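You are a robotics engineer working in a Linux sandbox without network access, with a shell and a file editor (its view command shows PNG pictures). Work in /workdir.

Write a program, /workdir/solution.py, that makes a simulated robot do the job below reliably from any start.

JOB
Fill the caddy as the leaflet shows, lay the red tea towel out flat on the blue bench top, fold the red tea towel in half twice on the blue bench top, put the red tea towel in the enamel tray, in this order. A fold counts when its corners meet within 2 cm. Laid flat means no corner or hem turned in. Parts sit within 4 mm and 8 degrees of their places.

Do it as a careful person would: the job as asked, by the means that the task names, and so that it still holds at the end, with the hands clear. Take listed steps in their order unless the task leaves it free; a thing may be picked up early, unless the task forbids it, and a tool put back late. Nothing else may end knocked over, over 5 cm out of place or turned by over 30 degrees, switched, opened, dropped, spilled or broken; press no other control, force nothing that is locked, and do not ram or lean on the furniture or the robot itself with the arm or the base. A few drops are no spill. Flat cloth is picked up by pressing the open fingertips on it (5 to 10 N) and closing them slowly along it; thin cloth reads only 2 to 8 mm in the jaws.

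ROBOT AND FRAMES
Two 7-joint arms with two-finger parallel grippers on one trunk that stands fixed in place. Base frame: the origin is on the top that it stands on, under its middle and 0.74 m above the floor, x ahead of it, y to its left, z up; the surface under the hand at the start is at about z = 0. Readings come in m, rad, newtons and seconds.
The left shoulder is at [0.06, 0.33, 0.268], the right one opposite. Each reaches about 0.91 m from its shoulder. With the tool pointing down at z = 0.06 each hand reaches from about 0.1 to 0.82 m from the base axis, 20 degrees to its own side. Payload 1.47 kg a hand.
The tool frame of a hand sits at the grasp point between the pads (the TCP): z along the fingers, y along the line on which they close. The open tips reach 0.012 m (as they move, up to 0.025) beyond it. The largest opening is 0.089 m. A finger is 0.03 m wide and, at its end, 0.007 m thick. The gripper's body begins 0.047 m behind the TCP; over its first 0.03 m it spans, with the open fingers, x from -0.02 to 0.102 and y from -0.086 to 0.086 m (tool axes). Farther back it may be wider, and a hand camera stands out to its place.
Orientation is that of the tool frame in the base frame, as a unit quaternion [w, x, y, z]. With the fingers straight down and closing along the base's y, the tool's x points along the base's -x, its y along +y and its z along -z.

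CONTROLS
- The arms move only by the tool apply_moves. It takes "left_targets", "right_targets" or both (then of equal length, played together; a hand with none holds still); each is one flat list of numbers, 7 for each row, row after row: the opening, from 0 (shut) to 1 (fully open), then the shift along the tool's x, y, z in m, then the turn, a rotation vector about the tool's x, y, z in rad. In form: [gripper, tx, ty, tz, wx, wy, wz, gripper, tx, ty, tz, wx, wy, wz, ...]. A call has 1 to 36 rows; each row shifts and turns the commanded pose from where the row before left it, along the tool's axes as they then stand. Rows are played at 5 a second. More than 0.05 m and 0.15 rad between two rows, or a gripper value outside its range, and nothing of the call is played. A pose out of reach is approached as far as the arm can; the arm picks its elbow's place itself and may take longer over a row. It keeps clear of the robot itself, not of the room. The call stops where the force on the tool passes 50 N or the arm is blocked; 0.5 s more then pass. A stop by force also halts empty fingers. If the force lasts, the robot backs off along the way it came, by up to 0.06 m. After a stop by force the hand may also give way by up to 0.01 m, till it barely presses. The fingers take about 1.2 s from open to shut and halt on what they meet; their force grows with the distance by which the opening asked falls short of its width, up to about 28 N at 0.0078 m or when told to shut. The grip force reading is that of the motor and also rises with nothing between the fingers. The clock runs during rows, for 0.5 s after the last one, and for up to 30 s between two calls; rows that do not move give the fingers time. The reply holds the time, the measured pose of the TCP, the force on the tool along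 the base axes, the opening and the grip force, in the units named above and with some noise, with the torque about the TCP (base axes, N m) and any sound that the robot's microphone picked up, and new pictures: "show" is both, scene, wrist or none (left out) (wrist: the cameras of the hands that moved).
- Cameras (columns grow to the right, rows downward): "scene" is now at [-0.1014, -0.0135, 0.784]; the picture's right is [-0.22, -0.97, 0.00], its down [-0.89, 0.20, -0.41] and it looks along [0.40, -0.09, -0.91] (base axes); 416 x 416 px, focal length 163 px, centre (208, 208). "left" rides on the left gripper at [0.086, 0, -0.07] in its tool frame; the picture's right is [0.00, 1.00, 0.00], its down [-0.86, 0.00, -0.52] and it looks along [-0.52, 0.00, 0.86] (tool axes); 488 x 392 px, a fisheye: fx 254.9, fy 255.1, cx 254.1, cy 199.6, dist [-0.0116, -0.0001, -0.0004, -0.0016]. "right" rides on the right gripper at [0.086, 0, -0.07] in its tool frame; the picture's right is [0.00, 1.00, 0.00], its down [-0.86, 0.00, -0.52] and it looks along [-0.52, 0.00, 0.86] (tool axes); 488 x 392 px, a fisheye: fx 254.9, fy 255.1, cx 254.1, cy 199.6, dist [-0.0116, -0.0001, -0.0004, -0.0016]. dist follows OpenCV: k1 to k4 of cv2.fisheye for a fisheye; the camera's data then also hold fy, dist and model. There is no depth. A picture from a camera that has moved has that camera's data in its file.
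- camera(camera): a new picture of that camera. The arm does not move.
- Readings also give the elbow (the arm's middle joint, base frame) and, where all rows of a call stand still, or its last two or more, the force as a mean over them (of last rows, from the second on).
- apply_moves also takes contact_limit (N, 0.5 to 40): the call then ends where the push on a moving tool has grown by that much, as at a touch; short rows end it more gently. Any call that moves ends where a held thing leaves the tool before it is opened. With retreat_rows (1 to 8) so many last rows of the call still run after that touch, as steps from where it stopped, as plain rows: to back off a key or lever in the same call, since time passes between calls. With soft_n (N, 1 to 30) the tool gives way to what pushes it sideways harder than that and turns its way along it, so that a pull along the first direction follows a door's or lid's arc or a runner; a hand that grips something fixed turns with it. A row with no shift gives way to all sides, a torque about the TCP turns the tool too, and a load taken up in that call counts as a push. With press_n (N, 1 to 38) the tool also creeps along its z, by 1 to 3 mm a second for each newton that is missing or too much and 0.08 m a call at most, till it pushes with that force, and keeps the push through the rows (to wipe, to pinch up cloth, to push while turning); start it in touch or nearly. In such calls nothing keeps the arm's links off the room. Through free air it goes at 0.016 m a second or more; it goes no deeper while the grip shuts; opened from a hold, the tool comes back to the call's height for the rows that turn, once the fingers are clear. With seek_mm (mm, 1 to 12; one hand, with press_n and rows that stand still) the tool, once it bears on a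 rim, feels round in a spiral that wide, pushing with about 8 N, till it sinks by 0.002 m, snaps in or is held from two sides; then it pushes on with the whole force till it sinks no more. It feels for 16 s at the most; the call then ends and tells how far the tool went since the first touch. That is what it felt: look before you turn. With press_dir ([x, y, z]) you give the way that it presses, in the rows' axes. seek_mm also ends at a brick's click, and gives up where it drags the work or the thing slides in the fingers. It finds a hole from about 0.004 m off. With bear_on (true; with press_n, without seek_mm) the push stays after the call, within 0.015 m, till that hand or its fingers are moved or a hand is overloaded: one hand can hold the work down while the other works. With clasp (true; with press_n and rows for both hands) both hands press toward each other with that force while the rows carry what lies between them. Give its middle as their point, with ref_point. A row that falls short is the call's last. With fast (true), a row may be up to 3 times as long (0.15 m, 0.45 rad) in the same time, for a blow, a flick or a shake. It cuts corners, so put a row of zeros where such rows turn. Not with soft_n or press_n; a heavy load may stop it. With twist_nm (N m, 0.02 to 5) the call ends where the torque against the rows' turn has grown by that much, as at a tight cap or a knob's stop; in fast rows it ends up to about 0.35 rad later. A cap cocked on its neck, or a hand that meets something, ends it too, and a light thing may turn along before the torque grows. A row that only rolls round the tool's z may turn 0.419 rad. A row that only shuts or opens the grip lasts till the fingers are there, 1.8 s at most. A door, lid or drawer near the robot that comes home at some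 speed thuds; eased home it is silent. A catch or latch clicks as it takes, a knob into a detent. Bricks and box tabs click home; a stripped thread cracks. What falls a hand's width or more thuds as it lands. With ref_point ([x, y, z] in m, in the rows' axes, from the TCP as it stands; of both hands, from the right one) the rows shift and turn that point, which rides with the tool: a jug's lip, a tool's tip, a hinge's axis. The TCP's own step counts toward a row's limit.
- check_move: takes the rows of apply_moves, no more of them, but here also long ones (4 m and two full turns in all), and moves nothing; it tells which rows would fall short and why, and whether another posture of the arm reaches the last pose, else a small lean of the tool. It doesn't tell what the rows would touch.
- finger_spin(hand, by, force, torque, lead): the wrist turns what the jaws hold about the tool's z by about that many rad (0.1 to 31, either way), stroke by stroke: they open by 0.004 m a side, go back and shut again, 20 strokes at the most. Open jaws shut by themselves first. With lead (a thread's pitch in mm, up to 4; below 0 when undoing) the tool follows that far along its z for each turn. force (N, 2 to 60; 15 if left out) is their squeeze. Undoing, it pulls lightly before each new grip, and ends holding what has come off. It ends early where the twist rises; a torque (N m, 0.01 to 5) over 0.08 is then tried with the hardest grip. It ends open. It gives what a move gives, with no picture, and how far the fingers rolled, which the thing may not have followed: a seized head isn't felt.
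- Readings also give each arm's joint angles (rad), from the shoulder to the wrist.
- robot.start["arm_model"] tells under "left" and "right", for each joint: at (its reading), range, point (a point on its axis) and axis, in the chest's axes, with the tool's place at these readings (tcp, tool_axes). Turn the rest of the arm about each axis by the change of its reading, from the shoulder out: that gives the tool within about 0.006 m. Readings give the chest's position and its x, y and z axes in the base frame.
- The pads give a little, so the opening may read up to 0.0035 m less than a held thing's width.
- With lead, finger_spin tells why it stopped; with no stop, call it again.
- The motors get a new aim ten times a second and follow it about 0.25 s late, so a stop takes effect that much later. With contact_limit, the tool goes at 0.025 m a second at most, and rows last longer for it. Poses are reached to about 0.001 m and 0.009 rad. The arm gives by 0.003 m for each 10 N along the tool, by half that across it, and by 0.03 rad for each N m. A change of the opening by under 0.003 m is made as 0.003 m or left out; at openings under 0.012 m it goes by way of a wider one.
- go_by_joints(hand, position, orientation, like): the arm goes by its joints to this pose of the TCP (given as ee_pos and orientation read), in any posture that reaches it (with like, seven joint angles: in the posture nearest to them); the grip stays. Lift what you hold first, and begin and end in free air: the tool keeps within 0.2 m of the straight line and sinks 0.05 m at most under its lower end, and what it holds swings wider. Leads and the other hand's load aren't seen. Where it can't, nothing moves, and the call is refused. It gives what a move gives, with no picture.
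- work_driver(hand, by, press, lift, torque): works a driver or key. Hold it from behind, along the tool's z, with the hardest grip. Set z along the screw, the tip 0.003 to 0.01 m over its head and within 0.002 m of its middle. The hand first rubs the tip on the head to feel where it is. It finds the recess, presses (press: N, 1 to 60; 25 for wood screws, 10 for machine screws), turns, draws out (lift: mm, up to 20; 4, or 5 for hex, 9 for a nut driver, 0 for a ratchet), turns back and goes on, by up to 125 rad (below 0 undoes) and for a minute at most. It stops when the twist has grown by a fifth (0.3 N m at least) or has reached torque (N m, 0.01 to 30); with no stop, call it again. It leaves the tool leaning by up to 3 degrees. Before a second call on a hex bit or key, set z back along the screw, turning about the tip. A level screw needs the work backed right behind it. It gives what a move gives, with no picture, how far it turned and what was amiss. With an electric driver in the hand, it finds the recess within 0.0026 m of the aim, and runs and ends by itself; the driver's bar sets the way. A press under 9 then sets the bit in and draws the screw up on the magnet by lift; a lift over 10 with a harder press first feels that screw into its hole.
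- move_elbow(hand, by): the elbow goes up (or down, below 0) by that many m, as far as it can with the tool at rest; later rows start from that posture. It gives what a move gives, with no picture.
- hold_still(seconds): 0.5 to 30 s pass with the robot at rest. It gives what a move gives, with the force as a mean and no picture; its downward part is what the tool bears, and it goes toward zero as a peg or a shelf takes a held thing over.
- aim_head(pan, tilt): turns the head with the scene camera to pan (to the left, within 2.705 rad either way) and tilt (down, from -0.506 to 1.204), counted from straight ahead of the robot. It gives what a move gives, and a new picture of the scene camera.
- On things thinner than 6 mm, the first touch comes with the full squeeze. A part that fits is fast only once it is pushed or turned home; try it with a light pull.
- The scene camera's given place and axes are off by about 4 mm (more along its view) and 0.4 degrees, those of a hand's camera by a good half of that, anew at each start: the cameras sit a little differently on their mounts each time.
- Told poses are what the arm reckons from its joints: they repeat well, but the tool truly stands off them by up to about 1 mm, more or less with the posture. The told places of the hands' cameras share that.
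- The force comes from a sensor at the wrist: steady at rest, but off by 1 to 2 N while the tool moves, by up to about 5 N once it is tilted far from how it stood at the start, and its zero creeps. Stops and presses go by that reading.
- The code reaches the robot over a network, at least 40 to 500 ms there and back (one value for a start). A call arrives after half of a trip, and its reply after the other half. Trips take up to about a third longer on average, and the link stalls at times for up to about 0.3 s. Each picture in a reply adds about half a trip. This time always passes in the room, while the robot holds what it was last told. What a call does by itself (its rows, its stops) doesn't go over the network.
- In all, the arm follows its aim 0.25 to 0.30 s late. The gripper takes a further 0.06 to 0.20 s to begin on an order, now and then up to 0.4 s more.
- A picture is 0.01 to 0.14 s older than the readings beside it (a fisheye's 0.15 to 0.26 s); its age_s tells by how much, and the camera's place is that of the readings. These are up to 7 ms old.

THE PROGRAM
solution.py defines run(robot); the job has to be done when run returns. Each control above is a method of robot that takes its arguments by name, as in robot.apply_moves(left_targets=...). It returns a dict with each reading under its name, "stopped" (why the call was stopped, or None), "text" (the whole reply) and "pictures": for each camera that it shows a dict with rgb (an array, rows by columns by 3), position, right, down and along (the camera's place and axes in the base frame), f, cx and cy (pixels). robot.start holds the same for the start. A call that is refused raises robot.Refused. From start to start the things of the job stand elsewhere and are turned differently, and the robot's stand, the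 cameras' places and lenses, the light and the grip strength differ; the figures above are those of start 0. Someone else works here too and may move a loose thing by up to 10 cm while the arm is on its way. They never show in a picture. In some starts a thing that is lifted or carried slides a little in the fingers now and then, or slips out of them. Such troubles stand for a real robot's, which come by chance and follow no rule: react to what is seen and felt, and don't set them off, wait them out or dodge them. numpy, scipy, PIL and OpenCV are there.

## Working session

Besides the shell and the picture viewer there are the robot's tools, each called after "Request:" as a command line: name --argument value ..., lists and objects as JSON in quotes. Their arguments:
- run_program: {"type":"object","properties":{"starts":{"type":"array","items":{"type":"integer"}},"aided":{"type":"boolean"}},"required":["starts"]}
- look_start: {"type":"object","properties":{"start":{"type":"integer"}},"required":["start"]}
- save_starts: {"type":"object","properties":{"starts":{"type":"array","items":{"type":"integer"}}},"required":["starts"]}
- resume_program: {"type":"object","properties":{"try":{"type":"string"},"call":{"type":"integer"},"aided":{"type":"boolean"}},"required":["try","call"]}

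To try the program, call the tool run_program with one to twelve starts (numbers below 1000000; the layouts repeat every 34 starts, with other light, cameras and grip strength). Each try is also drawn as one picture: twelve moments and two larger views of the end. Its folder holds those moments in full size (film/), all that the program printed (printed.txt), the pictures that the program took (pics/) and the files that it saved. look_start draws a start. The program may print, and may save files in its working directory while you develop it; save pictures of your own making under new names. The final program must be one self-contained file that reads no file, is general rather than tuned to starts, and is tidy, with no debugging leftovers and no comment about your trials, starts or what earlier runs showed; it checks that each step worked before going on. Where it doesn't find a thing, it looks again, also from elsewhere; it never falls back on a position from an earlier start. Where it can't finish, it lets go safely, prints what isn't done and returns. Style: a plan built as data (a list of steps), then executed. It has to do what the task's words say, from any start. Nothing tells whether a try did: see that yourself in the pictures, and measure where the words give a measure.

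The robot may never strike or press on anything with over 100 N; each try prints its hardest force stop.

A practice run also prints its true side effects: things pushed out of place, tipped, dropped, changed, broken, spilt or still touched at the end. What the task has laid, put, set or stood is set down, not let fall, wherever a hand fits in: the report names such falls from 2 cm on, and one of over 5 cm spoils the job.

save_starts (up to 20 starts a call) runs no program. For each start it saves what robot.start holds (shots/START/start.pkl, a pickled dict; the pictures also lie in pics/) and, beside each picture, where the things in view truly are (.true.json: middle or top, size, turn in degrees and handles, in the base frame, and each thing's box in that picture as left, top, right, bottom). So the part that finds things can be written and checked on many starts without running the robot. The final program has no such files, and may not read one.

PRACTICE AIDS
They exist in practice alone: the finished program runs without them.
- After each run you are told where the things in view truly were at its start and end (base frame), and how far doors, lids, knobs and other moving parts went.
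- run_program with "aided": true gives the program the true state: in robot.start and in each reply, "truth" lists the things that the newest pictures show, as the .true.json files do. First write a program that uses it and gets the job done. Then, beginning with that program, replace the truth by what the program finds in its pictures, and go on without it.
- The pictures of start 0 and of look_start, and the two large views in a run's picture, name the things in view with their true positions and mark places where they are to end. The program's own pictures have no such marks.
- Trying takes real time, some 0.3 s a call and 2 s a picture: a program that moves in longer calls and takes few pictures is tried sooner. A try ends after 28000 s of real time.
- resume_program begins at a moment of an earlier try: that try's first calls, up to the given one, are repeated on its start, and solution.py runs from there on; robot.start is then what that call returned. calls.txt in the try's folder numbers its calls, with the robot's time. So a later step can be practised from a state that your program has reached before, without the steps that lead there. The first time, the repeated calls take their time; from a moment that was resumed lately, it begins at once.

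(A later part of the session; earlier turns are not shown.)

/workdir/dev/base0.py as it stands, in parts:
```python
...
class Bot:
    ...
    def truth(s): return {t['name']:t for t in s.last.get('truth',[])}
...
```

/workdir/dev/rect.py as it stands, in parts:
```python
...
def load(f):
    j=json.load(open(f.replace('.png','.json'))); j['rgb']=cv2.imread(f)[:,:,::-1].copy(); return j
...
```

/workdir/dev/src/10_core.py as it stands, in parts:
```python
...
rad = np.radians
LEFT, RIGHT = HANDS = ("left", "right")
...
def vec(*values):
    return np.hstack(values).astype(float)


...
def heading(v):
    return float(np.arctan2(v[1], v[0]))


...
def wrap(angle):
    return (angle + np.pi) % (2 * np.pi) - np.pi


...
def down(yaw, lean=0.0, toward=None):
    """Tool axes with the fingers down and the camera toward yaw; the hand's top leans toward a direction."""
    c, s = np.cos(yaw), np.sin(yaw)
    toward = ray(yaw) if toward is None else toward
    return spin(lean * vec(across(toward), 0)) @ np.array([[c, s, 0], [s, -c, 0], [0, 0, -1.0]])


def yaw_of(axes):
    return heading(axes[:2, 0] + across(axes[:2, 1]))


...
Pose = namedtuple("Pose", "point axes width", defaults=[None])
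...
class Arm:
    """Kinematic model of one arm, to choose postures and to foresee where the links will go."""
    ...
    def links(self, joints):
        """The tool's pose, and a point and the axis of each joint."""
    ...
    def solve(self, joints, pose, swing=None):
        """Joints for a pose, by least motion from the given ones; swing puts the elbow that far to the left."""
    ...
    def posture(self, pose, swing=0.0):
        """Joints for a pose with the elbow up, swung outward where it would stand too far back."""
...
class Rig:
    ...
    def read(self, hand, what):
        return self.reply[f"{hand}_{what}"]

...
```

```bash
cd /workdir && wc -l dev/src/* && cat dev/src/10_core.py dev/src/20_view.py && cat dev/build.sh
```

```text
  244 dev/src/10_core.py
   23 dev/src/20_view.py
  105 dev/src/30_caddy.py
   35 dev/src/99_debug.py
  407 total
"""Fill the sauce caddy, lay the tea towel flat, fold it twice and put it in the enamel tray.

Lengths are in metres and angles in radians, in the robot's base frame.
"""
from collections import namedtuple

import cv2
import numpy as np
from scipy.optimize import least_squares
from scipy.spatial.transform import Rotation

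rad = np.radians
LEFT, RIGHT = HANDS = ("left", "right")
OPEN = 0.089            # widest opening of the jaws
ELBOW_BACK = -0.075     # the elbows stay ahead of this x, clear of what stands behind the robot


class Failed(Exception):
    """A step cannot go on as planned."""


# ---------------------------------------------------------------- geometry

def vec(*values):
    return np.hstack(values).astype(float)


def length(v):
    return float(np.linalg.norm(v))


def unit(v):
    return np.asarray(v, float) / length(v)


def heading(v):
    return float(np.arctan2(v[1], v[0]))


def ray(angle):
    return vec(np.cos(angle), np.sin(angle))


def turned(points, angle):
    c, s = np.cos(angle), np.sin(angle)
    return np.asarray(points, float) @ np.array([[c, s], [-s, c]])


def across(v):
    """The direction a quarter turn to the left of v."""
    return vec(-v[1], v[0])


def wrap(angle):
    return (angle + np.pi) % (2 * np.pi) - np.pi


def spin(rotvec):
    return Rotation.from_rotvec(rotvec).as_matrix()


def rotvec_of(matrix):
    return Rotation.from_matrix(matrix).as_rotvec()


def at_height(points, z):
    points = np.asarray(points, float)
    return np.concatenate([points, np.broadcast_to(z, points.shape[:-1])[..., None]], -1)


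def down(yaw, lean=0.0, toward=None):
    """Tool axes with the fingers down and the camera toward yaw; the hand's top leans toward a direction."""
    c, s = np.cos(yaw), np.sin(yaw)
    toward = ray(yaw) if toward is None else toward
    return spin(lean * vec(across(toward), 0)) @ np.array([[c, s, 0], [s, -c, 0], [0, 0, -1.0]])


def yaw_of(axes):
    return heading(axes[:2, 0] + across(axes[:2, 1]))


def tip_reach(width):
    """How far the fingertips stand beyond the TCP at this opening."""
    return 0.026 - 0.013 * (width / OPEN) ** 2.5


Pose = namedtuple("Pose", "point axes width", defaults=[None])


# ---------------------------------------------------------------- the robot

class Arm:
    """Kinematic model of one arm, to choose postures and to foresee where the links will go."""

    def __init__(self, start, hand):
        model, chest = start["arm_model"][hand], np.array(start["chest position"])
        self.zero, self.limits = np.array(model["at"]), np.array(model["range"])
        self.axes = np.array([unit(axis) for axis in model["axis"]])
        self.points = np.array(model["point"]) + chest
        self.tool = Pose(np.array(model["tcp"]) + chest, np.array(model["tool_axes"]).T)
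        self.base = self.points[0, :2]
        self.sign = 1 if hand == RIGHT else -1

    def links(self, joints):
        """The tool's pose, and a point and the axis of each joint."""
        turns = spin(self.axes * (joints - self.zero)[:, None])
        frame, shift, points, axes = np.eye(3), np.zeros(3), [], []
        for point, axis, turn in zip(self.points, self.axes, turns):
            points.append(frame @ point + shift)
            axes.append(frame @ axis)
            shift, frame = shift + frame @ (point - turn @ point), frame @ turn
        return Pose(frame @ self.tool.point + shift, frame @ self.tool.axes), np.array(points), np.array(axes)

    def solve(self, joints, pose, swing=None):
        """Joints for a pose, by least motion from the given ones; swing puts the elbow that far to the left."""
        side = vec(across(unit(pose.point[:2] - self.base)), 0)
        for _ in range(60):
            tool, points, axes = self.links(joints)
            error = vec(pose.point - tool.point, rotvec_of(pose.axes @ tool.axes.T))
            jacobian = np.vstack([np.cross(axes, tool.point - points).T, axes.T])
            if swing is not None:
                error = vec(error, np.clip(swing - (points[3] - points[1]) @ side, -0.02, 0.02))
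                jacobian = np.vstack([jacobian, vec(np.cross(axes[:3], points[3] - points[:3]) @ side, 0, 0, 0, 0)])
            if np.abs(error).max() < 5e-4:
                return joints
            step = jacobian.T @ np.linalg.solve(jacobian @ jacobian.T + 1e-4 * np.eye(len(error)), error)
            joints = joints + step * min(1, 0.25 / np.abs(step).max())
        return None

    def posture(self, pose, swing=0.0):
        """Joints for a pose with the elbow up, swung outward where it would stand too far back."""
        bearing = heading(pose.point[:2] - self.base)
        joints = vec(self.sign * bearing, 0.1, 0, 2.0, 0, 1.1, -self.sign * wrap(yaw_of(pose.axes) - bearing))
        for extra in np.arange(0, 0.25, 0.04):
            joints = self.solve(joints, pose, swing - self.sign * extra)
            if joints is None or self.links(joints)[1][3, 0] > ELBOW_BACK + 0.025:
                break
        if joints is None or (np.abs(joints - self.limits.mean(1)) > np.ptp(self.limits, axis=1) / 2 - 0.05).any():
            return None
        return joints

    def balls(self, joints):
        """Centres and radii of balls that fill the arm and its hand."""
        tool, points, _ = self.links(joints)
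        hand = tool.point + np.array([[0, 0, -0.27], [0, 0, -0.12], [0, -0.04, -0.07], [0, 0.04, -0.07],
                                      [0.03, 0, -0.12], [0.082, 0, -0.08]]) @ tool.axes.T
        rods = [(points[1], points[3], 0.055), (points[3], points[5], 0.05), (points[5], points[6], 0.05),
                (*hand[0:2], 0.05), (*hand[2:4], 0.035), (*hand[4:6], 0.028)]
        return (np.vstack([np.linspace(a, b, 9) for a, b, _ in rods]), np.repeat([r for _, _, r in rods], 9))


class Rig:
    """The robot's controls, in terms of poses in the base frame."""

    def __init__(self, robot):
        self.robot, self.reply = robot, robot.start
        self.arms = {hand: Arm(robot.start, hand) for hand in HANDS}
        self.width = {hand: 0.0 if self.read(hand, "finger_force") > 5 else min(OPEN, self.read(hand, "gripper_width"))
                      for hand in HANDS}
        self.mount = {hand: np.zeros(6) for hand in HANDS}

    def read(self, hand, what):
        return self.reply[f"{hand}_{what}"]

    def pose(self, hand):
        w, x, y, z = self.read(hand, "orientation")
        return Pose(np.array(self.read(hand, "ee_pos")), Rotation.from_quat([x, y, z, w]).as_matrix(), self.width[hand])

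    def look(self, hand):
        return View(self.robot.camera(camera=hand)["pictures"][hand], self.mount[hand])

    def foresee(self, paths):
        """Refuse paths on which an elbow would go too far back or the arms would meet."""
        joints = {hand: np.array(self.read(hand, "joint angles")) for hand in HANDS}
        count = len(next(iter(paths.values())))
        room_now = None
        for index in [*range(0, count - 1, 2), count - 1]:
            for hand in paths:
                joints[hand] = self.arms[hand].solve(joints[hand], paths[hand][index])
                if joints[hand] is None:
                    raise Failed(f"a pose is out of the {hand} arm's reach")
            (a, ra), (b, rb) = (self.arms[hand].balls(joints[hand]) for hand in HANDS)
            room = (min(self.arms[hand].links(joints[hand])[1][3, 0] for hand in paths) - ELBOW_BACK,
                    (np.linalg.norm(a[:, None] - b, axis=2) - ra[:, None] - rb).min())
            room_now = room_now or room
            if any(later < min(0, now - 0.003) for later, now in zip(room, room_now)):
                raise Failed("the arms have no room for a move")

    def play(self, paths, **options):
        """Play one row between each two poses of each hand's path; gives the reason for a stop, or None."""
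        self.foresee(paths)
        rows = {hand: [vec(b.width / OPEN, a.axes.T @ (b.point - a.point), rotvec_of(a.axes.T @ b.axes))
                       for a, b in zip(path, path[1:])] for hand, path in paths.items()}
        for first in range(0, len(next(iter(rows.values()))), 36):
            targets = {f"{hand}_targets": vec(*rows[hand][first:first + 36]).tolist() for hand in rows}
            self.reply = self.robot.apply_moves(**targets, **options)
            if self.reply["stopped"]:
                return self.reply["stopped"]
            if "out of reach" in self.reply["text"] or "meet the other arm" in self.reply["text"]:
                raise Failed("a pose is out of reach")
            self.width.update({hand: paths[hand][:first + 37][-1].width for hand in paths})
        return None

    def move(self, goals, step=0.04, turn=0.14, rest=0, **options):
        """Take each hand through its poses in straight lines, after resting for some rows."""
        paths = {hand: [self.pose(hand)] * (1 + rest) for hand in goals}
        for poses in zip(*goals.values()):
            legs = [(paths[hand], paths[hand][-1], pose, rotvec_of(pose.axes @ paths[hand][-1].axes.T))
                    for hand, pose in zip(goals, poses)]
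            count = max(1, *(int(np.ceil(max(length(b.point - a.point) / step, length(w) / turn)))
                             for _, a, b, w in legs))
            for path, a, b, w in legs:
                width = a.width if b.width is None else b.width
                path += [Pose(a.point + (b.point - a.point) * t, spin(w * t) @ a.axes, width)
                         for t in np.arange(1, count + 1) / count]
        return self.play(paths, **options)

    def shift(self, hands, offset, width=None, **options):
        poses = {hand: self.pose(hand) for hand in hands}
        return self.move({hand: [Pose(p.point + offset, p.axes, width)] for hand, p in poses.items()}, **options)

    def swing(self, hand, goal, **options):
        """Go straight to a pose, turning the hand the way round that its wrist allows."""
        start, base = self.pose(hand), self.arms[hand].base
        bearings = [heading(p.point[:2] - base) for p in (start, goal)]
        yaws = [yaw_of(p.axes) for p in (start, goal)]
        turn = wrap(yaws[1] - bearings[1]) - wrap(yaws[0] - bearings[0]) + wrap(bearings[1] - bearings[0])
        half = Pose((start.point + goal.point) / 2, spin([0, 0, turn / 2]) @ start.axes, goal.width)
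        return self.move({hand: [half, goal] if abs(turn) > 2 else [goal]}, **options)

    def travel(self, hand, goal, swing=0.0):
        """Take an empty hand through free air to a pose, with the arm in a known posture."""
        floor = max(0.12, min(goal.point[2], 0.2))
        if self.pose(hand).point[2] < floor - 0.01:
            self.shift([hand], vec(0, 0, floor - self.pose(hand).point[2]))
        joints = self.arms[hand].posture(goal, swing)
        if joints is None:
            raise Failed(f"a pose is out of the {hand} arm's reach")
        x, y, z, w = Rotation.from_matrix(goal.axes).as_quat()
        try:
            self.reply = self.robot.go_by_joints(hand=hand, position=goal.point.tolist(),
                                                 orientation=[w, x, y, z], like=joints.tolist())
        except self.robot.Refused:
            self.swing(hand, Pose(goal.point, goal.axes))


# ---------------------------------------------------------------- pictures

class View:
    """One picture of a hand's camera. mount corrects the camera's told place: a shift and a turn in its own axes."""

    def __init__(self, picture, mount):
        self.picture = picture
        self.rgb = picture["rgb"].astype(np.float32)
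        self.remount(mount)

    def remount(self, mount):
        told = np.array([self.picture[key] for key in ("right", "down", "along")]).T
        self.eye, self.axes = np.array(self.picture["position"]) + told @ mount[:3], told @ spin(mount[3:])

    def project(self, points):
        x, y, z = np.moveaxis((points - self.eye) @ self.axes, -1, 0)
        radius = np.hypot(x, y) + 1e-9
        angle = np.arctan2(radius, z)
        scale = angle * np.polyval([*self.picture["dist"][::-1], 1], np.minimum(angle, 1.6) ** 2) / radius
        return np.stack([self.picture["cx"] + self.picture["f"] * x * scale,
                         self.picture["cy"] + self.picture["fy"] * y * scale], -1)
#!/bin/bash
# build.sh 'line'...  : dev build with a custom run(); no arguments: the final program
cd /workdir
if [ $# -eq 0 ]; then cat dev/src/[1-8]*.py dev/src/90*.py > solution.py; else
cat dev/src/[1-9]*.py > solution.py
{ echo; echo 'def run(robot):'; echo '    robot=Spy(robot)'; echo '    try:'; for l in "$@"; do echo "        $l"; done; echo '    except Exception: log("CRASH",traceback.format_exc())'; } >> solution.py
fi; python3 -m py_compile solution.py
```

```bash
cd /workdir && cat dev/src/30_caddy.py dev/src/99_debug.py
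```

```text
# ---------------------------------------------------------------- the caddy

Kind = namedtuple("Kind", "profile grip_z")
BOTTLE = Kind(profile=((0.021, 0.0), (0.021, 0.09), (0.016, 0.11), (0.005, 0.13)), grip_z=0.087)
POT = Kind(profile=((0.016, 0.0), (0.016, 0.07)), grip_z=0.06)
Part = namedtuple("Part", "name kind hole")
PITCH, ROW = 0.0627, 0.03
LEAFLET = [Part("relish bottle", BOTTLE, (-ROW, PITCH)), Part("mustard bottle", BOTTLE, (-ROW, 0)),
           Part("tomato sauce bottle", BOTTLE, (-ROW, -PITCH)), Part("herb pot", POT, (ROW, PITCH)),
           Part("pepper pot", POT, (ROW, 0)), Part("salt pot", POT, (ROW, -PITCH))]


def hand_points(width):
    """Points on the outside of a hand, in its tool frame."""
    half, tip = width / 2, tip_reach(width)
    finger = [(half, tip), (half + 0.007, tip), (half + 0.009, 0), (half + 0.017, -0.015), (half + 0.028, -0.03),
              (half + 0.042, -0.047), (half + 0.042, -0.075), (half + 0.015, -0.047)]
    points = [(x, side * y, z) for y, z in finger for side in (-1, 1) for x in (-0.016, 0, 0.016)]
    points += [(x, y, z) for x in (-0.02, 0.04, 0.06, 0.08, 0.102) for y in (-0.03, -0.01, 0.01, 0.03)
               for z in (-0.047, -0.075)]
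    points += [(*(0.052 * ray(angle)), -0.08) for angle in np.arange(0, 6.2, 0.39)]
    return np.array(points)


def clearance(pose, standing):
    """Least distance from a hand to upright things, each given as (kind, foot)."""
    points = pose.point + hand_points(pose.width) @ pose.axes.T
    least = 1.0
    for kind, foot in standing:
        out, up = np.linalg.norm(points[:, :2] - foot[:2], axis=1), points[:, 2] - foot[2]
        for radius, top in kind.profile[1:]:
            least = min(least, np.hypot(np.maximum(out - radius, 0), np.maximum(up - top, 0)).min())
    return least


def choose_grasp(rig, part, foot, standing):
    arm, best = rig.arms[RIGHT], None
    out = foot[:2] - arm.base
    width = 2 * part.kind.profile[0][0] + 0.02
    lean = np.clip((0.215 - length(out)) / 0.24, 0, 0.45)
    options = []
    for yaw in (heading(out) + rad(np.arange(-30, 31, 15)) if lean else rad(np.arange(-120, 91, 15))):
        pose = Pose(vec(foot[:2], foot[2] + part.kind.grip_z), down(yaw, lean), width)
        liked = rad(-80 if part.kind is BOTTLE else -10)
        options.append((min(clearance(pose, standing), 0.018) - 0.002 * abs(yaw - liked), pose, lean))
    for _, pose, lean in sorted(options, key=lambda o: -o[0]):
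        if arm.posture(pose) is not None and arm.posture(pose._replace(point=vec(foot[:2], 0.2))) is not None:
            return pose, lean
    raise Failed("no grasp")


def aided_fill(rig):
    T = TRUTH
    TAG[0] = 'survey'; rig.shift([RIGHT], vec(0, 0, 0.38 - rig.pose(RIGHT).point[2]), step=0.05)
    for p, y in (((0.33, -0.72, 0.33), -90), ((0.42, -0.63, 0.34), 0), ((0.33, -0.56, 0.33), 90)):
        rig.travel(RIGHT, Pose(vec(p), down(rad(y))))
        rig.look(RIGHT)
    foot = lambda p: vec(T[p.name]["centre"][:2], T[p.name]["foot_top_z"][0])
    for part in LEAFLET:
        log("PART", part.name); TAG[0] = 'hover ' + part.name
        for tries in range(4):
            f = foot(part)
            grasp, lean = choose_grasp(rig, part, f, [(p.kind, foot(p)) for p in LEAFLET if p is not part])
            log("grasp yaw %.0f lean %.0f" % (np.degrees(yaw_of(grasp.axes)), np.degrees(lean)))
            rig.travel(RIGHT, Pose(vec(f[:2], 0.2), grasp.axes))
            rig.look(RIGHT)
            if length(foot(part) - f) > 0.004:
                log("MOVED at hover", f, foot(part)); continue
            rig.move({RIGHT: [grasp._replace(point=grasp.point + vec(0, 0, 0.06 if part.kind is BOTTLE else 0.04))]})
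            rig.look(RIGHT)
            if length(foot(part) - f) > 0.004:
                log("MOVED at low", f, foot(part)); continue
            break
        rig.move({RIGHT: [grasp]}, step=0.02)
        rig.move({RIGHT: [grasp._replace(width=0.0)]})
        def held(tag):
            TAG[0] = tag + ' ' + part.name; rig.look(RIGHT); t = T[part.name]; p = rig.pose(RIGHT)
            log("HELD", tag, np.round(1000 * p.axes.T @ (np.array(t["centre"]) - p.point), 1), t["tilt"], rig.read(RIGHT, "gripper_width"), rig.read(RIGHT, "finger_force"), rig.read(RIGHT, "ft_force"))
            return rig.read(RIGHT, "gripper_width") > 0.02
        z = part.kind.grip_z + 0.148
        s = rig.shift([RIGHT], vec(0, 0, z - grasp.point[2]))
        if not held("up"): log("LOST", T[part.name]); rig.robot.hold_still(seconds=2); rig.look(RIGHT); log("LOST", T[part.name]); return
        for tries in range(3):
            k = T["sauce caddy"]; a = rad(k["yaw"] - 90)
            hole = np.array(k["centre"][:2]) + turned(part.hole, a)
            axes = down(a - (rad(90) if part.kind is BOTTLE else 0), lean)
            s = rig.swing(RIGHT, Pose(vec(hole, z), axes), step=0.03)
            if not held("over"): log("LOST", T[part.name]); rig.robot.hold_still(seconds=2); rig.look(RIGHT); log("LOST", T[part.name]); return
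            if length(np.array(T["sauce caddy"]["centre"]) - k["centre"]) < 0.003 and not s: break
            log("MOVED caddy", k, T["sauce caddy"])
        off = np.array(T[part.name]["centre"][:2]) - rig.pose(RIGHT).point[:2]
        off = off if length(off) > 0.002 else 0 * off
        rig.move({RIGHT: [Pose(vec(hole - off, part.kind.grip_z + 0.052), axes)]}, step=0.03)
        s = rig.move({RIGHT: [Pose(vec(hole - off, part.kind.grip_z - 0.002), axes)]}, step=0.01, contact_limit=5)
        dz = rig.pose(RIGHT).point[2] - part.kind.grip_z
        log("SEAT z-grip %.4f" % dz)
        if dz > 0.022:
            s = rig.move({RIGHT: [rig.pose(RIGHT)]}, rest=3, press_n=10, seek_mm=4)
            log("SEEK z-grip %.4f" % (rig.pose(RIGHT).point[2] - part.kind.grip_z), s)
        rig.shift([RIGHT], 0, width=2 * part.kind.profile[0][0] + 0.012, rest=0)
        rig.shift([RIGHT], vec(0, 0, 0.2 - rig.pose(RIGHT).point[2]))
        TAG[0] = 'end ' + part.name; rig.look(RIGHT)
        log("END", np.round(1000 * (np.array(T[part.name]["centre"][:2]) - hole), 1), T[part.name]["tilt"], T[part.name]["foot_top_z"], T["sauce caddy"]["centre"], T["sauce caddy"]["yaw"])


# ======== development only
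import pickle, traceback, time
np.set_printoptions(precision=4, suppress=True, linewidth=200)
LOG = open('log.txt', 'w', buffering=1)
def log(*a): print(*a, file=LOG)
TRUTH = {}
SHOTS = []
class Spy:
    def __init__(s, robot):
        s.r = robot; s.start = robot.start; s.Refused = robot.Refused; s.n = 0; s.last = robot.start
        TRUTH.update({t['name']: t for t in robot.start.get('truth', [])})
    def __getattr__(s, name):
        def call(**kw):
            try: r = getattr(s.r, name)(**kw)
            except s.Refused as e:
                log('  >> REFUSED', name, e); raise
            s.n += 1
            TRUTH.update({t['name']: t for t in r.get('truth', [])})
            if name == 'camera':
                SHOTS.append(dict(n=s.n, cam=kw['camera'], truth=dict(TRUTH), seen=[t['name'] for t in r.get('truth', [])], tag=TAG[0],
                                  state={k: v for k, v in s.last.items() if k.startswith(('left_', 'right_'))}))
                log('  #%d pic %d %s' % (s.n, len(SHOTS) - 1, kw['camera']))
                pickle.dump(SHOTS, open('shots.pkl', 'wb'))
            else:
                s.last = r
                for l in r['text'].split('\n'):
                    if not l.startswith(('left_', 'right_', 'clock', 'chest', 'head', 'left joints', 'right joints', 'hardest', 'stops so')): log('  >>', l)
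                for h in HANDS:
                    if kw.get('hand') == h or h + '_targets' in kw:
                        log('  #%d' % s.n, name[:5], h[0], r[h + '_ee_pos'], 'F', r[h + '_ft_force'], 'w', r[h + '_gripper_width'], r[h + '_finger_force'], 't', r['clock'], 'elb', np.round(r[h + '_elbow'], 2))
            return r
        return call
TAG = ['']
```

```bash
cd /workdir && ls runs/059_start53 && tail -25 runs/059_start53/log.txt | cut -c1-220 && cat runs/059_start53/calls.txt | tail -8 | cut -c1-200
```

```text
calls.txt
film
film.png
log.txt
pics
printed.txt
shots.pkl
solution.py
  #13 apply r [0.2294, -0.4984, 0.2232] F [-0.1, 0.1, -0.2] w 0.0048 1.7 t 17.1 elb [-0.12 -0.27  0.5 ]
  >> the right forearm leant on something, up to 13 N
  #14 apply r [0.2297, -0.4979, 0.3718] F [-0.1, -0.3, 0.1] w 0.088 0.1 t 18.7 elb [-0.1  -0.28  0.51]
  #15 pic 5 right
HELD up [ -8.  -34.  306.8] 0 0.088 0.1 [-0.1, -0.3, 0.1]
  #16 apply r [0.5198, -0.7675, 0.2335] F [0.2, -0.5, -0.2] w 0.0884 0.0 t 22.8 elb [ 0.24 -0.44  0.48]
  #17 pic 6 right
HELD over [ 284.6 -326.2  159.5] 0 0.0884 0.0 [0.2, -0.5, -0.2]
CRASH Traceback (most recent call last):
  File "solution.py", line 412, in run
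    aided_fill(Rig(robot))
    ~~~~~~~~~~^^^^^^^^^^^^
  File "solution.py", line 362, in aided_fill
    rig.move({RIGHT: [Pose(vec(hole - off, part.kind.grip_z + 0.052), axes)]}, step=0.03)
    ~~~~~~~~^^^^^^^^^^^^^^^^^^^^^^^^^^^^^^^^^^^^^^^^^^^^^^^^^^^^^^^^^^^^^^^^^^^^^^^^^^^^^
  File "solution.py", line 216, in move
    return self.play(paths, **options)
           ~~~~~~~~~^^^^^^^^^^^^^^^^^^
  File "solution.py", line 191, in play
    self.foresee(paths)
    ~~~~~~~~~~~~^^^^^^^
  File "solution.py", line 181, in foresee
    raise Failed(f"a pose is out of the {hand} arm's reach")
<run_path>.Failed: a pose is out of the right arm's reach

10 14.1 s apply_moves
11 14.4 s camera
12 15.8 s apply_moves
13 17.1 s apply_moves
14 18.7 s apply_moves
15 19.0 s camera
16 22.8 s apply_moves
17 23.0 s camera
```

```bash
cd /workdir && head -40 runs/059_start53/log.txt | cut -c1-220; python3 -c "
import pickle
T=pickle.load(open('dev/truth.pkl','rb'))
for k,v in T[19].items(): print(k,{a:b for a,b in v.items() if a in('centre','yaw','size','foot_top_z')})"
```

```text
  #1 apply r [0.0679, -0.73, 0.3795] F [-0.1, -0.3, -0.5] w 0.0889 0.1 t 1.1 elb [ 0.06 -0.31  0.56]
  #2 go_by r [0.331, -0.7199, 0.3298] F [0.1, -0.4, 0.1] w 0.0889 0.1 t 3.1 elb [ 0.09 -0.37  0.56]
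  #3 pic 0 right
  #4 go_by r [0.4206, -0.6303, 0.3396] F [-0.1, -0.1, 0.2] w 0.0889 0.1 t 6.0 elb [ 0.09 -0.36  0.56]
  #5 pic 1 right
  #6 go_by r [0.33, -0.56, 0.3299] F [0.3, 0.0, -0.1] w 0.0889 0.1 t 9.1 elb [ 0.01 -0.28  0.56]
  #7 pic 2 right
PART relish bottle
grasp yaw -57 lean 2
  >> the right forearm leant on something, up to 46 N
  >> stopped (right hand): the arm was blocked (forearm on something outside); the commanded pose is now the measured one
  #8 go_by r [0.2342, -0.5195, 0.2963] F [1.0, 0.2, -0.2] w 0.0889 0.0 t 12.4 elb [-0.12 -0.29  0.5 ]
  #9 pic 3 right
  >> the right forearm leant on something, up to 39 N
  >> stopped in row 3 (right hand): the arm was blocked (forearm on something outside); the commanded pose is now the measured one
  #10 apply r [0.2332, -0.5139, 0.2821] F [0.0, 0.2, -0.2] w 0.062 0.1 t 14.1 elb [-0.12 -0.29  0.5 ]
  #11 pic 4 right
  >> the right forearm leant on something, up to 44 N
  >> stopped in row 3 (right hand): the arm was blocked (forearm on something outside); the commanded pose is now the measured one
  #12 apply r [0.2323, -0.5061, 0.256] F [0.1, -0.1, -0.4] w 0.062 0.0 t 15.8 elb [-0.12 -0.28  0.5 ]
  >> the right forearm leant on something, up to 30 N
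  >> stopped in row 3 (right hand): the arm was blocked (forearm on something outside); the commanded pose is now the measured one
  #13 apply r [0.2294, -0.4984, 0.2232] F [-0.1, 0.1, -0.2] w 0.0048 1.7 t 17.1 elb [-0.12 -0.27  0.5 ]
  >> the right forearm leant on something, up to 13 N
  #14 apply r [0.2297, -0.4979, 0.3718] F [-0.1, -0.3, 0.1] w 0.088 0.1 t 18.7 elb [-0.1  -0.28  0.51]
  #15 pic 5 right
HELD up [ -8.  -34.  306.8] 0 0.088 0.1 [-0.1, -0.3, 0.1]
  #16 apply r [0.5198, -0.7675, 0.2335] F [0.2, -0.5, -0.2] w 0.0884 0.0 t 22.8 elb [ 0.24 -0.44  0.48]
  #17 pic 6 right
HELD over [ 284.6 -326.2  159.5] 0 0.0884 0.0 [0.2, -0.5, -0.2]
CRASH Traceback (most recent call last):
  File "solution.py", line 412, in run
    aided_fill(Rig(robot))
    ~~~~~~~~~~^^^^^^^^^^^^
  File "solution.py", line 362, in aided_fill
    rig.move({RIGHT: [Pose(vec(hole - off, part.kind.grip_z + 0.052), axes)]}, step=0.03)
    ~~~~~~~~^^^^^^^^^^^^^^^^^^^^^^^^^^^^^^^^^^^^^^^^^^^^^^^^^^^^^^^^^^^^^^^^^^^^^^^^^^^^^
  File "solution.py", line 216, in move
    return self.play(paths, **options)
           ~~~~~~~~~^^^^^^^^^^^^^^^^^^
sauce caddy {'centre': [0.495, -0.703, 0.017], 'size': [0.188, 0.12, 0.034], 'yaw': -94.0, 'foot_top_z': [0.0, 0.034]}
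tomato sauce bottle {'centre': [0.136, -0.453, 0.065], 'size': [0.042, 0.042, 0.13], 'yaw': 166.0, 'foot_top_z': [0.0, 0.13]}
mustard bottle {'centre': [0.255, -0.672, 0.065], 'size': [0.042, 0.042, 0.13], 'yaw': 27.0, 'foot_top_z': [0.0, 0.13]}
relish bottle {'centre': [0.213, -0.467, 0.065], 'size': [0.042, 0.042, 0.13], 'yaw': -10.0, 'foot_top_z': [0.0, 0.13]}
salt pot {'centre': [0.258, -0.746, 0.035], 'size': [0.032, 0.032, 0.07], 'yaw': -152.0, 'foot_top_z': [0.0, 0.07]}
pepper pot {'centre': [0.363, -0.583, 0.035], 'size': [0.032, 0.032, 0.07], 'yaw': -119.0, 'foot_top_z': [0.0, 0.07]}
herb pot {'centre': [0.291, -0.809, 0.035], 'size': [0.032, 0.032, 0.07], 'yaw': -113.0, 'foot_top_z': [0.0, 0.07]}
red tea towel {'centre': [0.397, -0.291, 0.003]}
blue bench top {'size': [1.38, 0.7], 'yaw': 90.0}
towel tray {'size': [0.217, 0.292], 'yaw': 90.0}
leaflet {'centre': [0.08, -0.741, 0.133], 'size': [0.42, 0.193, 0.265], 'yaw': 84.0, 'foot_top_z': [0.0, 0.265]}
enamel tray {'centre': [0.395, 0.045, 0.015], 'size': [0.225, 0.3, 0.03], 'yaw': 90.0, 'foot_top_z': [0.0, 0.03]}
```

View /workdir/runs/059_start53/film.png

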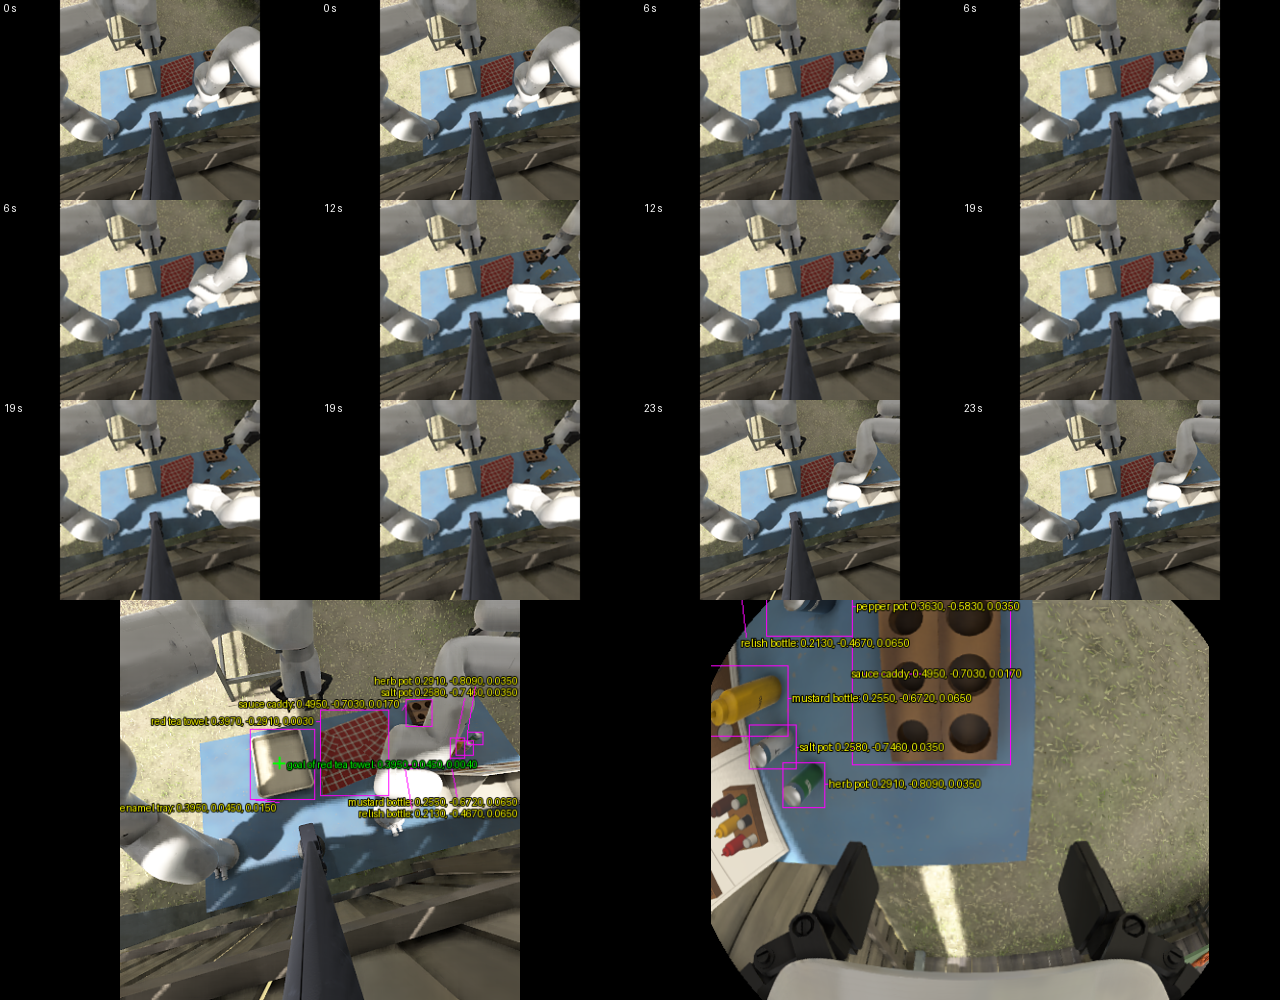

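```bash
cd /workdir && cat > dev/lib.py <<'E'
import glob,pickle,os,sys
_src=''.join(open(f).read() for f in sorted(glob.glob('/workdir/dev/src/[1-8]*.py')))
exec(compile(_src,'solution_src','exec'))
np.set_printoptions(precision=4, suppress=True, linewidth=200)
def start_of(l): return pickle.load(open(f'/workdir/shots/{l}/start.pkl','rb'))
TR=pickle.load(open('/workdir/dev/truth.pkl','rb'))
E
cat > /tmp/a.py <<'E'
exec(open('/workdir/dev/lib.py').read())
arm=Arm(start_of(19),RIGHT)
print(arm.limits, arm.points)
for z in (0.087,0.2,0.235,0.3):
  for sw in (0,-0.08,-0.16,-0.24):
    p=Pose(vec(0.213,-0.467,z),down(rad(-57),rad(2)))
    bearing = heading(p.point[:2] - arm.base)
    j = vec(arm.sign * bearing, 0.1, 0, 2.0, 0, 1.1, -arm.sign * wrap(yaw_of(p.axes) - bearing))
    j=arm.solve(j,p,sw)
    print(z,sw,j, None if j is None else arm.links(j)[1][3])
print(arm.posture(Pose(vec(0.213,-0.467,0.2),down(rad(-57),rad(2)))))
E
python3 /tmp/a.py; grep -n "^8 \|^9 " runs/059_start53/calls.txt; python3 -c "
import pickle
s=pickle.load(open('runs/059_start53/shots.pkl','rb'))
for k in s[2:5]: print(k['n'],k['state']['right_joint angles'],k['state']['right_elbow'])"
```

```text
[[-3.0543  3.0543]
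 [-2.0246  2.0595]
 [-3.0543  3.0543]
 [-0.0524  3.1591]
 [-3.0543  3.0543]
 [-1.6581  3.1067]
 [-3.0543  3.0543]] [[ 0.0602 -0.33    0.2681]
 [ 0.0602 -0.33    0.2681]
 [ 0.0555 -0.2528  0.5507]
 [ 0.0567 -0.3034  0.5646]
 [ 0.0662 -0.6544  0.569 ]
 [ 0.0662 -0.6544  0.569 ]
 [ 0.0684 -0.7304  0.472 ]]
0.087 0 [-0.7334 -0.7588 -0.007   3.0926  0.0055  0.8415  0.2529] [-0.0615 -0.2209  0.5169]
0.087 -0.08 [-0.4018 -0.8073 -0.46    3.0787 -0.4116  0.894   0.5414] [-0.1138 -0.2814  0.5047]
0.087 -0.16 [-0.1056 -0.9607 -0.8255  3.0454 -0.7511  1.0521  0.792 ] [-0.1624 -0.3452  0.4652]
0.087 -0.24 [ 0.1531 -1.2652 -1.091   3.0035 -1.0264  1.3493  1.015 ] [-0.2017 -0.4175  0.3794]
0.2 0 [-0.7327 -0.9722 -0.0065  2.8436  0.0037  1.3039  0.2576] [-0.098  -0.1882  0.4766]
0.2 -0.08 [-0.4231 -1.0056 -0.2666  2.8378 -0.2159  1.3311  0.4857] [-0.1464 -0.2522  0.4678]
0.2 -0.16 [-0.1169 -1.1077 -0.5027  2.8198 -0.4296  1.4203  0.7189] [-0.1827 -0.327   0.4402]
0.2 -0.24 [ 0.2079 -1.3046 -0.6992  2.7877 -0.6405  1.5996  0.9786] [-0.1991 -0.4192  0.384 ]
0.235 0 [-0.7326 -0.9769 -0.0061  2.7457  0.004   1.4064  0.2583] [-0.0987 -0.1875  0.4756]
0.235 -0.08 [-0.4168 -1.0077 -0.2385  2.7407 -0.1876  1.4301  0.4819] [-0.1465 -0.2521  0.4677]
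0.235 -0.16 [-0.101  -1.1019 -0.4507  2.7249 -0.3775  1.5089  0.7143] [-0.1809 -0.3286  0.4427]
0.235 -0.24 [ 0.2411 -1.2835 -0.6279  2.6951 -0.571   1.67    0.9815] [-0.1936 -0.4242  0.3919]
0.3 0 [-0.7324 -0.9466 -0.0054  2.5472  0.0047  1.5746  0.2594] [-0.094  -0.1918  0.482 ]
0.3 -0.08 [-0.398  -0.9746 -0.2057  2.5431 -0.1535  1.5942  0.4818] [-0.1409 -0.2571  0.4752]
0.3 -0.16 [-0.0588 -1.06   -0.3882  2.5295 -0.314   1.6609  0.7183] [-0.1724 -0.3362  0.4538]
0.3 -0.24 [ 0.3207 -1.2265 -0.5379  2.5019 -0.4855  1.8031  1.0042] [-0.1786 -0.4377  0.4095]
[ 0.2096 -1.307  -0.6987  2.7873 -0.6409  1.602   0.9801]
8:8 12.4 s go_by_joints
9:9 12.7 s camera
7 [-0.744, -0.424, 0.031, 2.161, 0.01, 1.401, -2.288] [0.0068, -0.28, 0.5568]
9 [-0.283, -0.846, -0.333, 2.482, -0.302, 1.489, -0.625] [-0.1241, -0.294, 0.4989]
11 [-0.314, -0.848, -0.312, 2.527, -0.286, 1.463, -0.529] [-0.123, -0.288, 0.499]
```

```bash
cd /workdir && cat dev/m.py; cat dev/rect.py | head -30; ls runs/059_start46/pics | head -12; python3 - <<'E'
import pickle
s=pickle.load(open('runs/059_start46/shots.pkl','rb'))
print([(k['n'],k['tag']) for k in s][:10])
E
python3 dev/m.py /tmp/o.png 3 1 $(for s in 46 47 48 49; do ls runs/059_start$s/pics/*right.png | sed -n 2,4p; done)
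```

```text
import sys,cv2,numpy as np,glob
# usage: m.py out cols scale files...
out,cols,sc=sys.argv[1],int(sys.argv[2]),float(sys.argv[3]); fs=sys.argv[4:]
ims=[]
for f in fs:
    im=cv2.imread(f); im=cv2.resize(im,None,fx=sc,fy=sc,interpolation=cv2.INTER_CUBIC if sc>1 else cv2.INTER_AREA)
    cv2.putText(im,'/'.join(f.split('/')[1:]).replace('pics/','').replace('.png',''),(3,14),0,0.45,(0,255,255),1); ims.append(im)
H=max(i.shape[0] for i in ims);W=max(i.shape[1] for i in ims)
ims=[cv2.copyMakeBorder(i,0,H-i.shape[0],0,W-i.shape[1],0) for i in ims]
while len(ims)%cols: ims.append(ims[0]*0)
cv2.imwrite(out,np.vstack([np.hstack(ims[i:i+cols]) for i in range(0,len(ims),cols)]))
import numpy as np, cv2, json, sys
def load(f):
    j=json.load(open(f.replace('.png','.json'))); j['rgb']=cv2.imread(f)[:,:,::-1].copy(); return j
def project(pic,P):
    d=np.asarray(P,float)-pic['position']
    x,y,z=d@np.array(pic['right']),d@np.array(pic['down']),d@np.array(pic['along'])
    if pic.get('model')=='fisheye' or len(pic.get('dist',[]))==4:
        r=np.hypot(x,y)+1e-12; t=np.arctan2(r,z); k=pic['dist']
        s=t*(1+k[0]*t**2+k[1]*t**4+k[2]*t**6+k[3]*t**8)/r
    else: s=1/z
    return np.stack([pic['cx']+pic['f']*x*s,pic['cy']+pic.get('fy',pic['f'])*y*s],-1)
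def ortho(pic,x0,x1,y0,y1,z=0,res=0.001):
    X,Y=np.meshgrid(np.arange(x1,x0,-res),np.arange(y1,y0,-res),indexing='ij')
    uv=project(pic,np.stack([X,Y,np.full_like(X,z)],-1)).astype(np.float32)
    return cv2.remap(pic['rgb'],uv[...,0],uv[...,1],cv2.INTER_CUBIC)
if __name__=='__main__':
    x0,x1,y0,y1,z,res=map(float,sys.argv[1:7]); cols=int(sys.argv[7]); ims=[]
    for f in sys.argv[8:]:
        im=ortho(load(f),x0,x1,y0,y1,z,res)[:,:,::-1].copy()
        for x in np.arange(np.ceil(x0/.05)*.05,x1,.05):
            r=int((x1-x)/res); cv2.line(im,(0,r),(12,r),(0,255,255)); cv2.putText(im,'%.2f'%x,(14,r+4),0,0.35,(0,255,255))
        for y in np.arange(np.ceil(y0/.05)*.05,y1,.05):
            c=int((y1-y)/res); cv2.line(im,(c,im.shape[0]-12),(c,im.shape[0]),(0,255,255)); cv2.putText(im,'%.2f'%y,(c-15,im.shape[0]-14),0,0.35,(0,255,255))
        cv2.putText(im,f.split('/')[-3]+'/'+f.split('/')[-1],(60,12),0,0.4,(0,255,255)); ims.append(im)
    while len(ims)%cols: ims.append(ims[0]*0)
    cv2.imwrite('/workdir/dev/v.png',np.vstack([np.hstack(ims[i:i+cols]) for i in range(0,len(ims),cols)]))
000_left.json
000_left.png
000_right.json
000_right.png
000_scene.json
000_scene.png
003_right.json
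003_right.png
006_right.json
006_right.png
008_right.json
008_right.png
[(3, 'survey'), (5, 'survey'), (7, 'survey'), (9, 'hover relish bottle'), (11, 'hover relish bottle'), (15, 'up relish bottle'), (17, 'over relish bottle'), (22, 'end relish bottle'), (24, 'hover mustard bottle'), (26, 'hover mustard bottle')]
```

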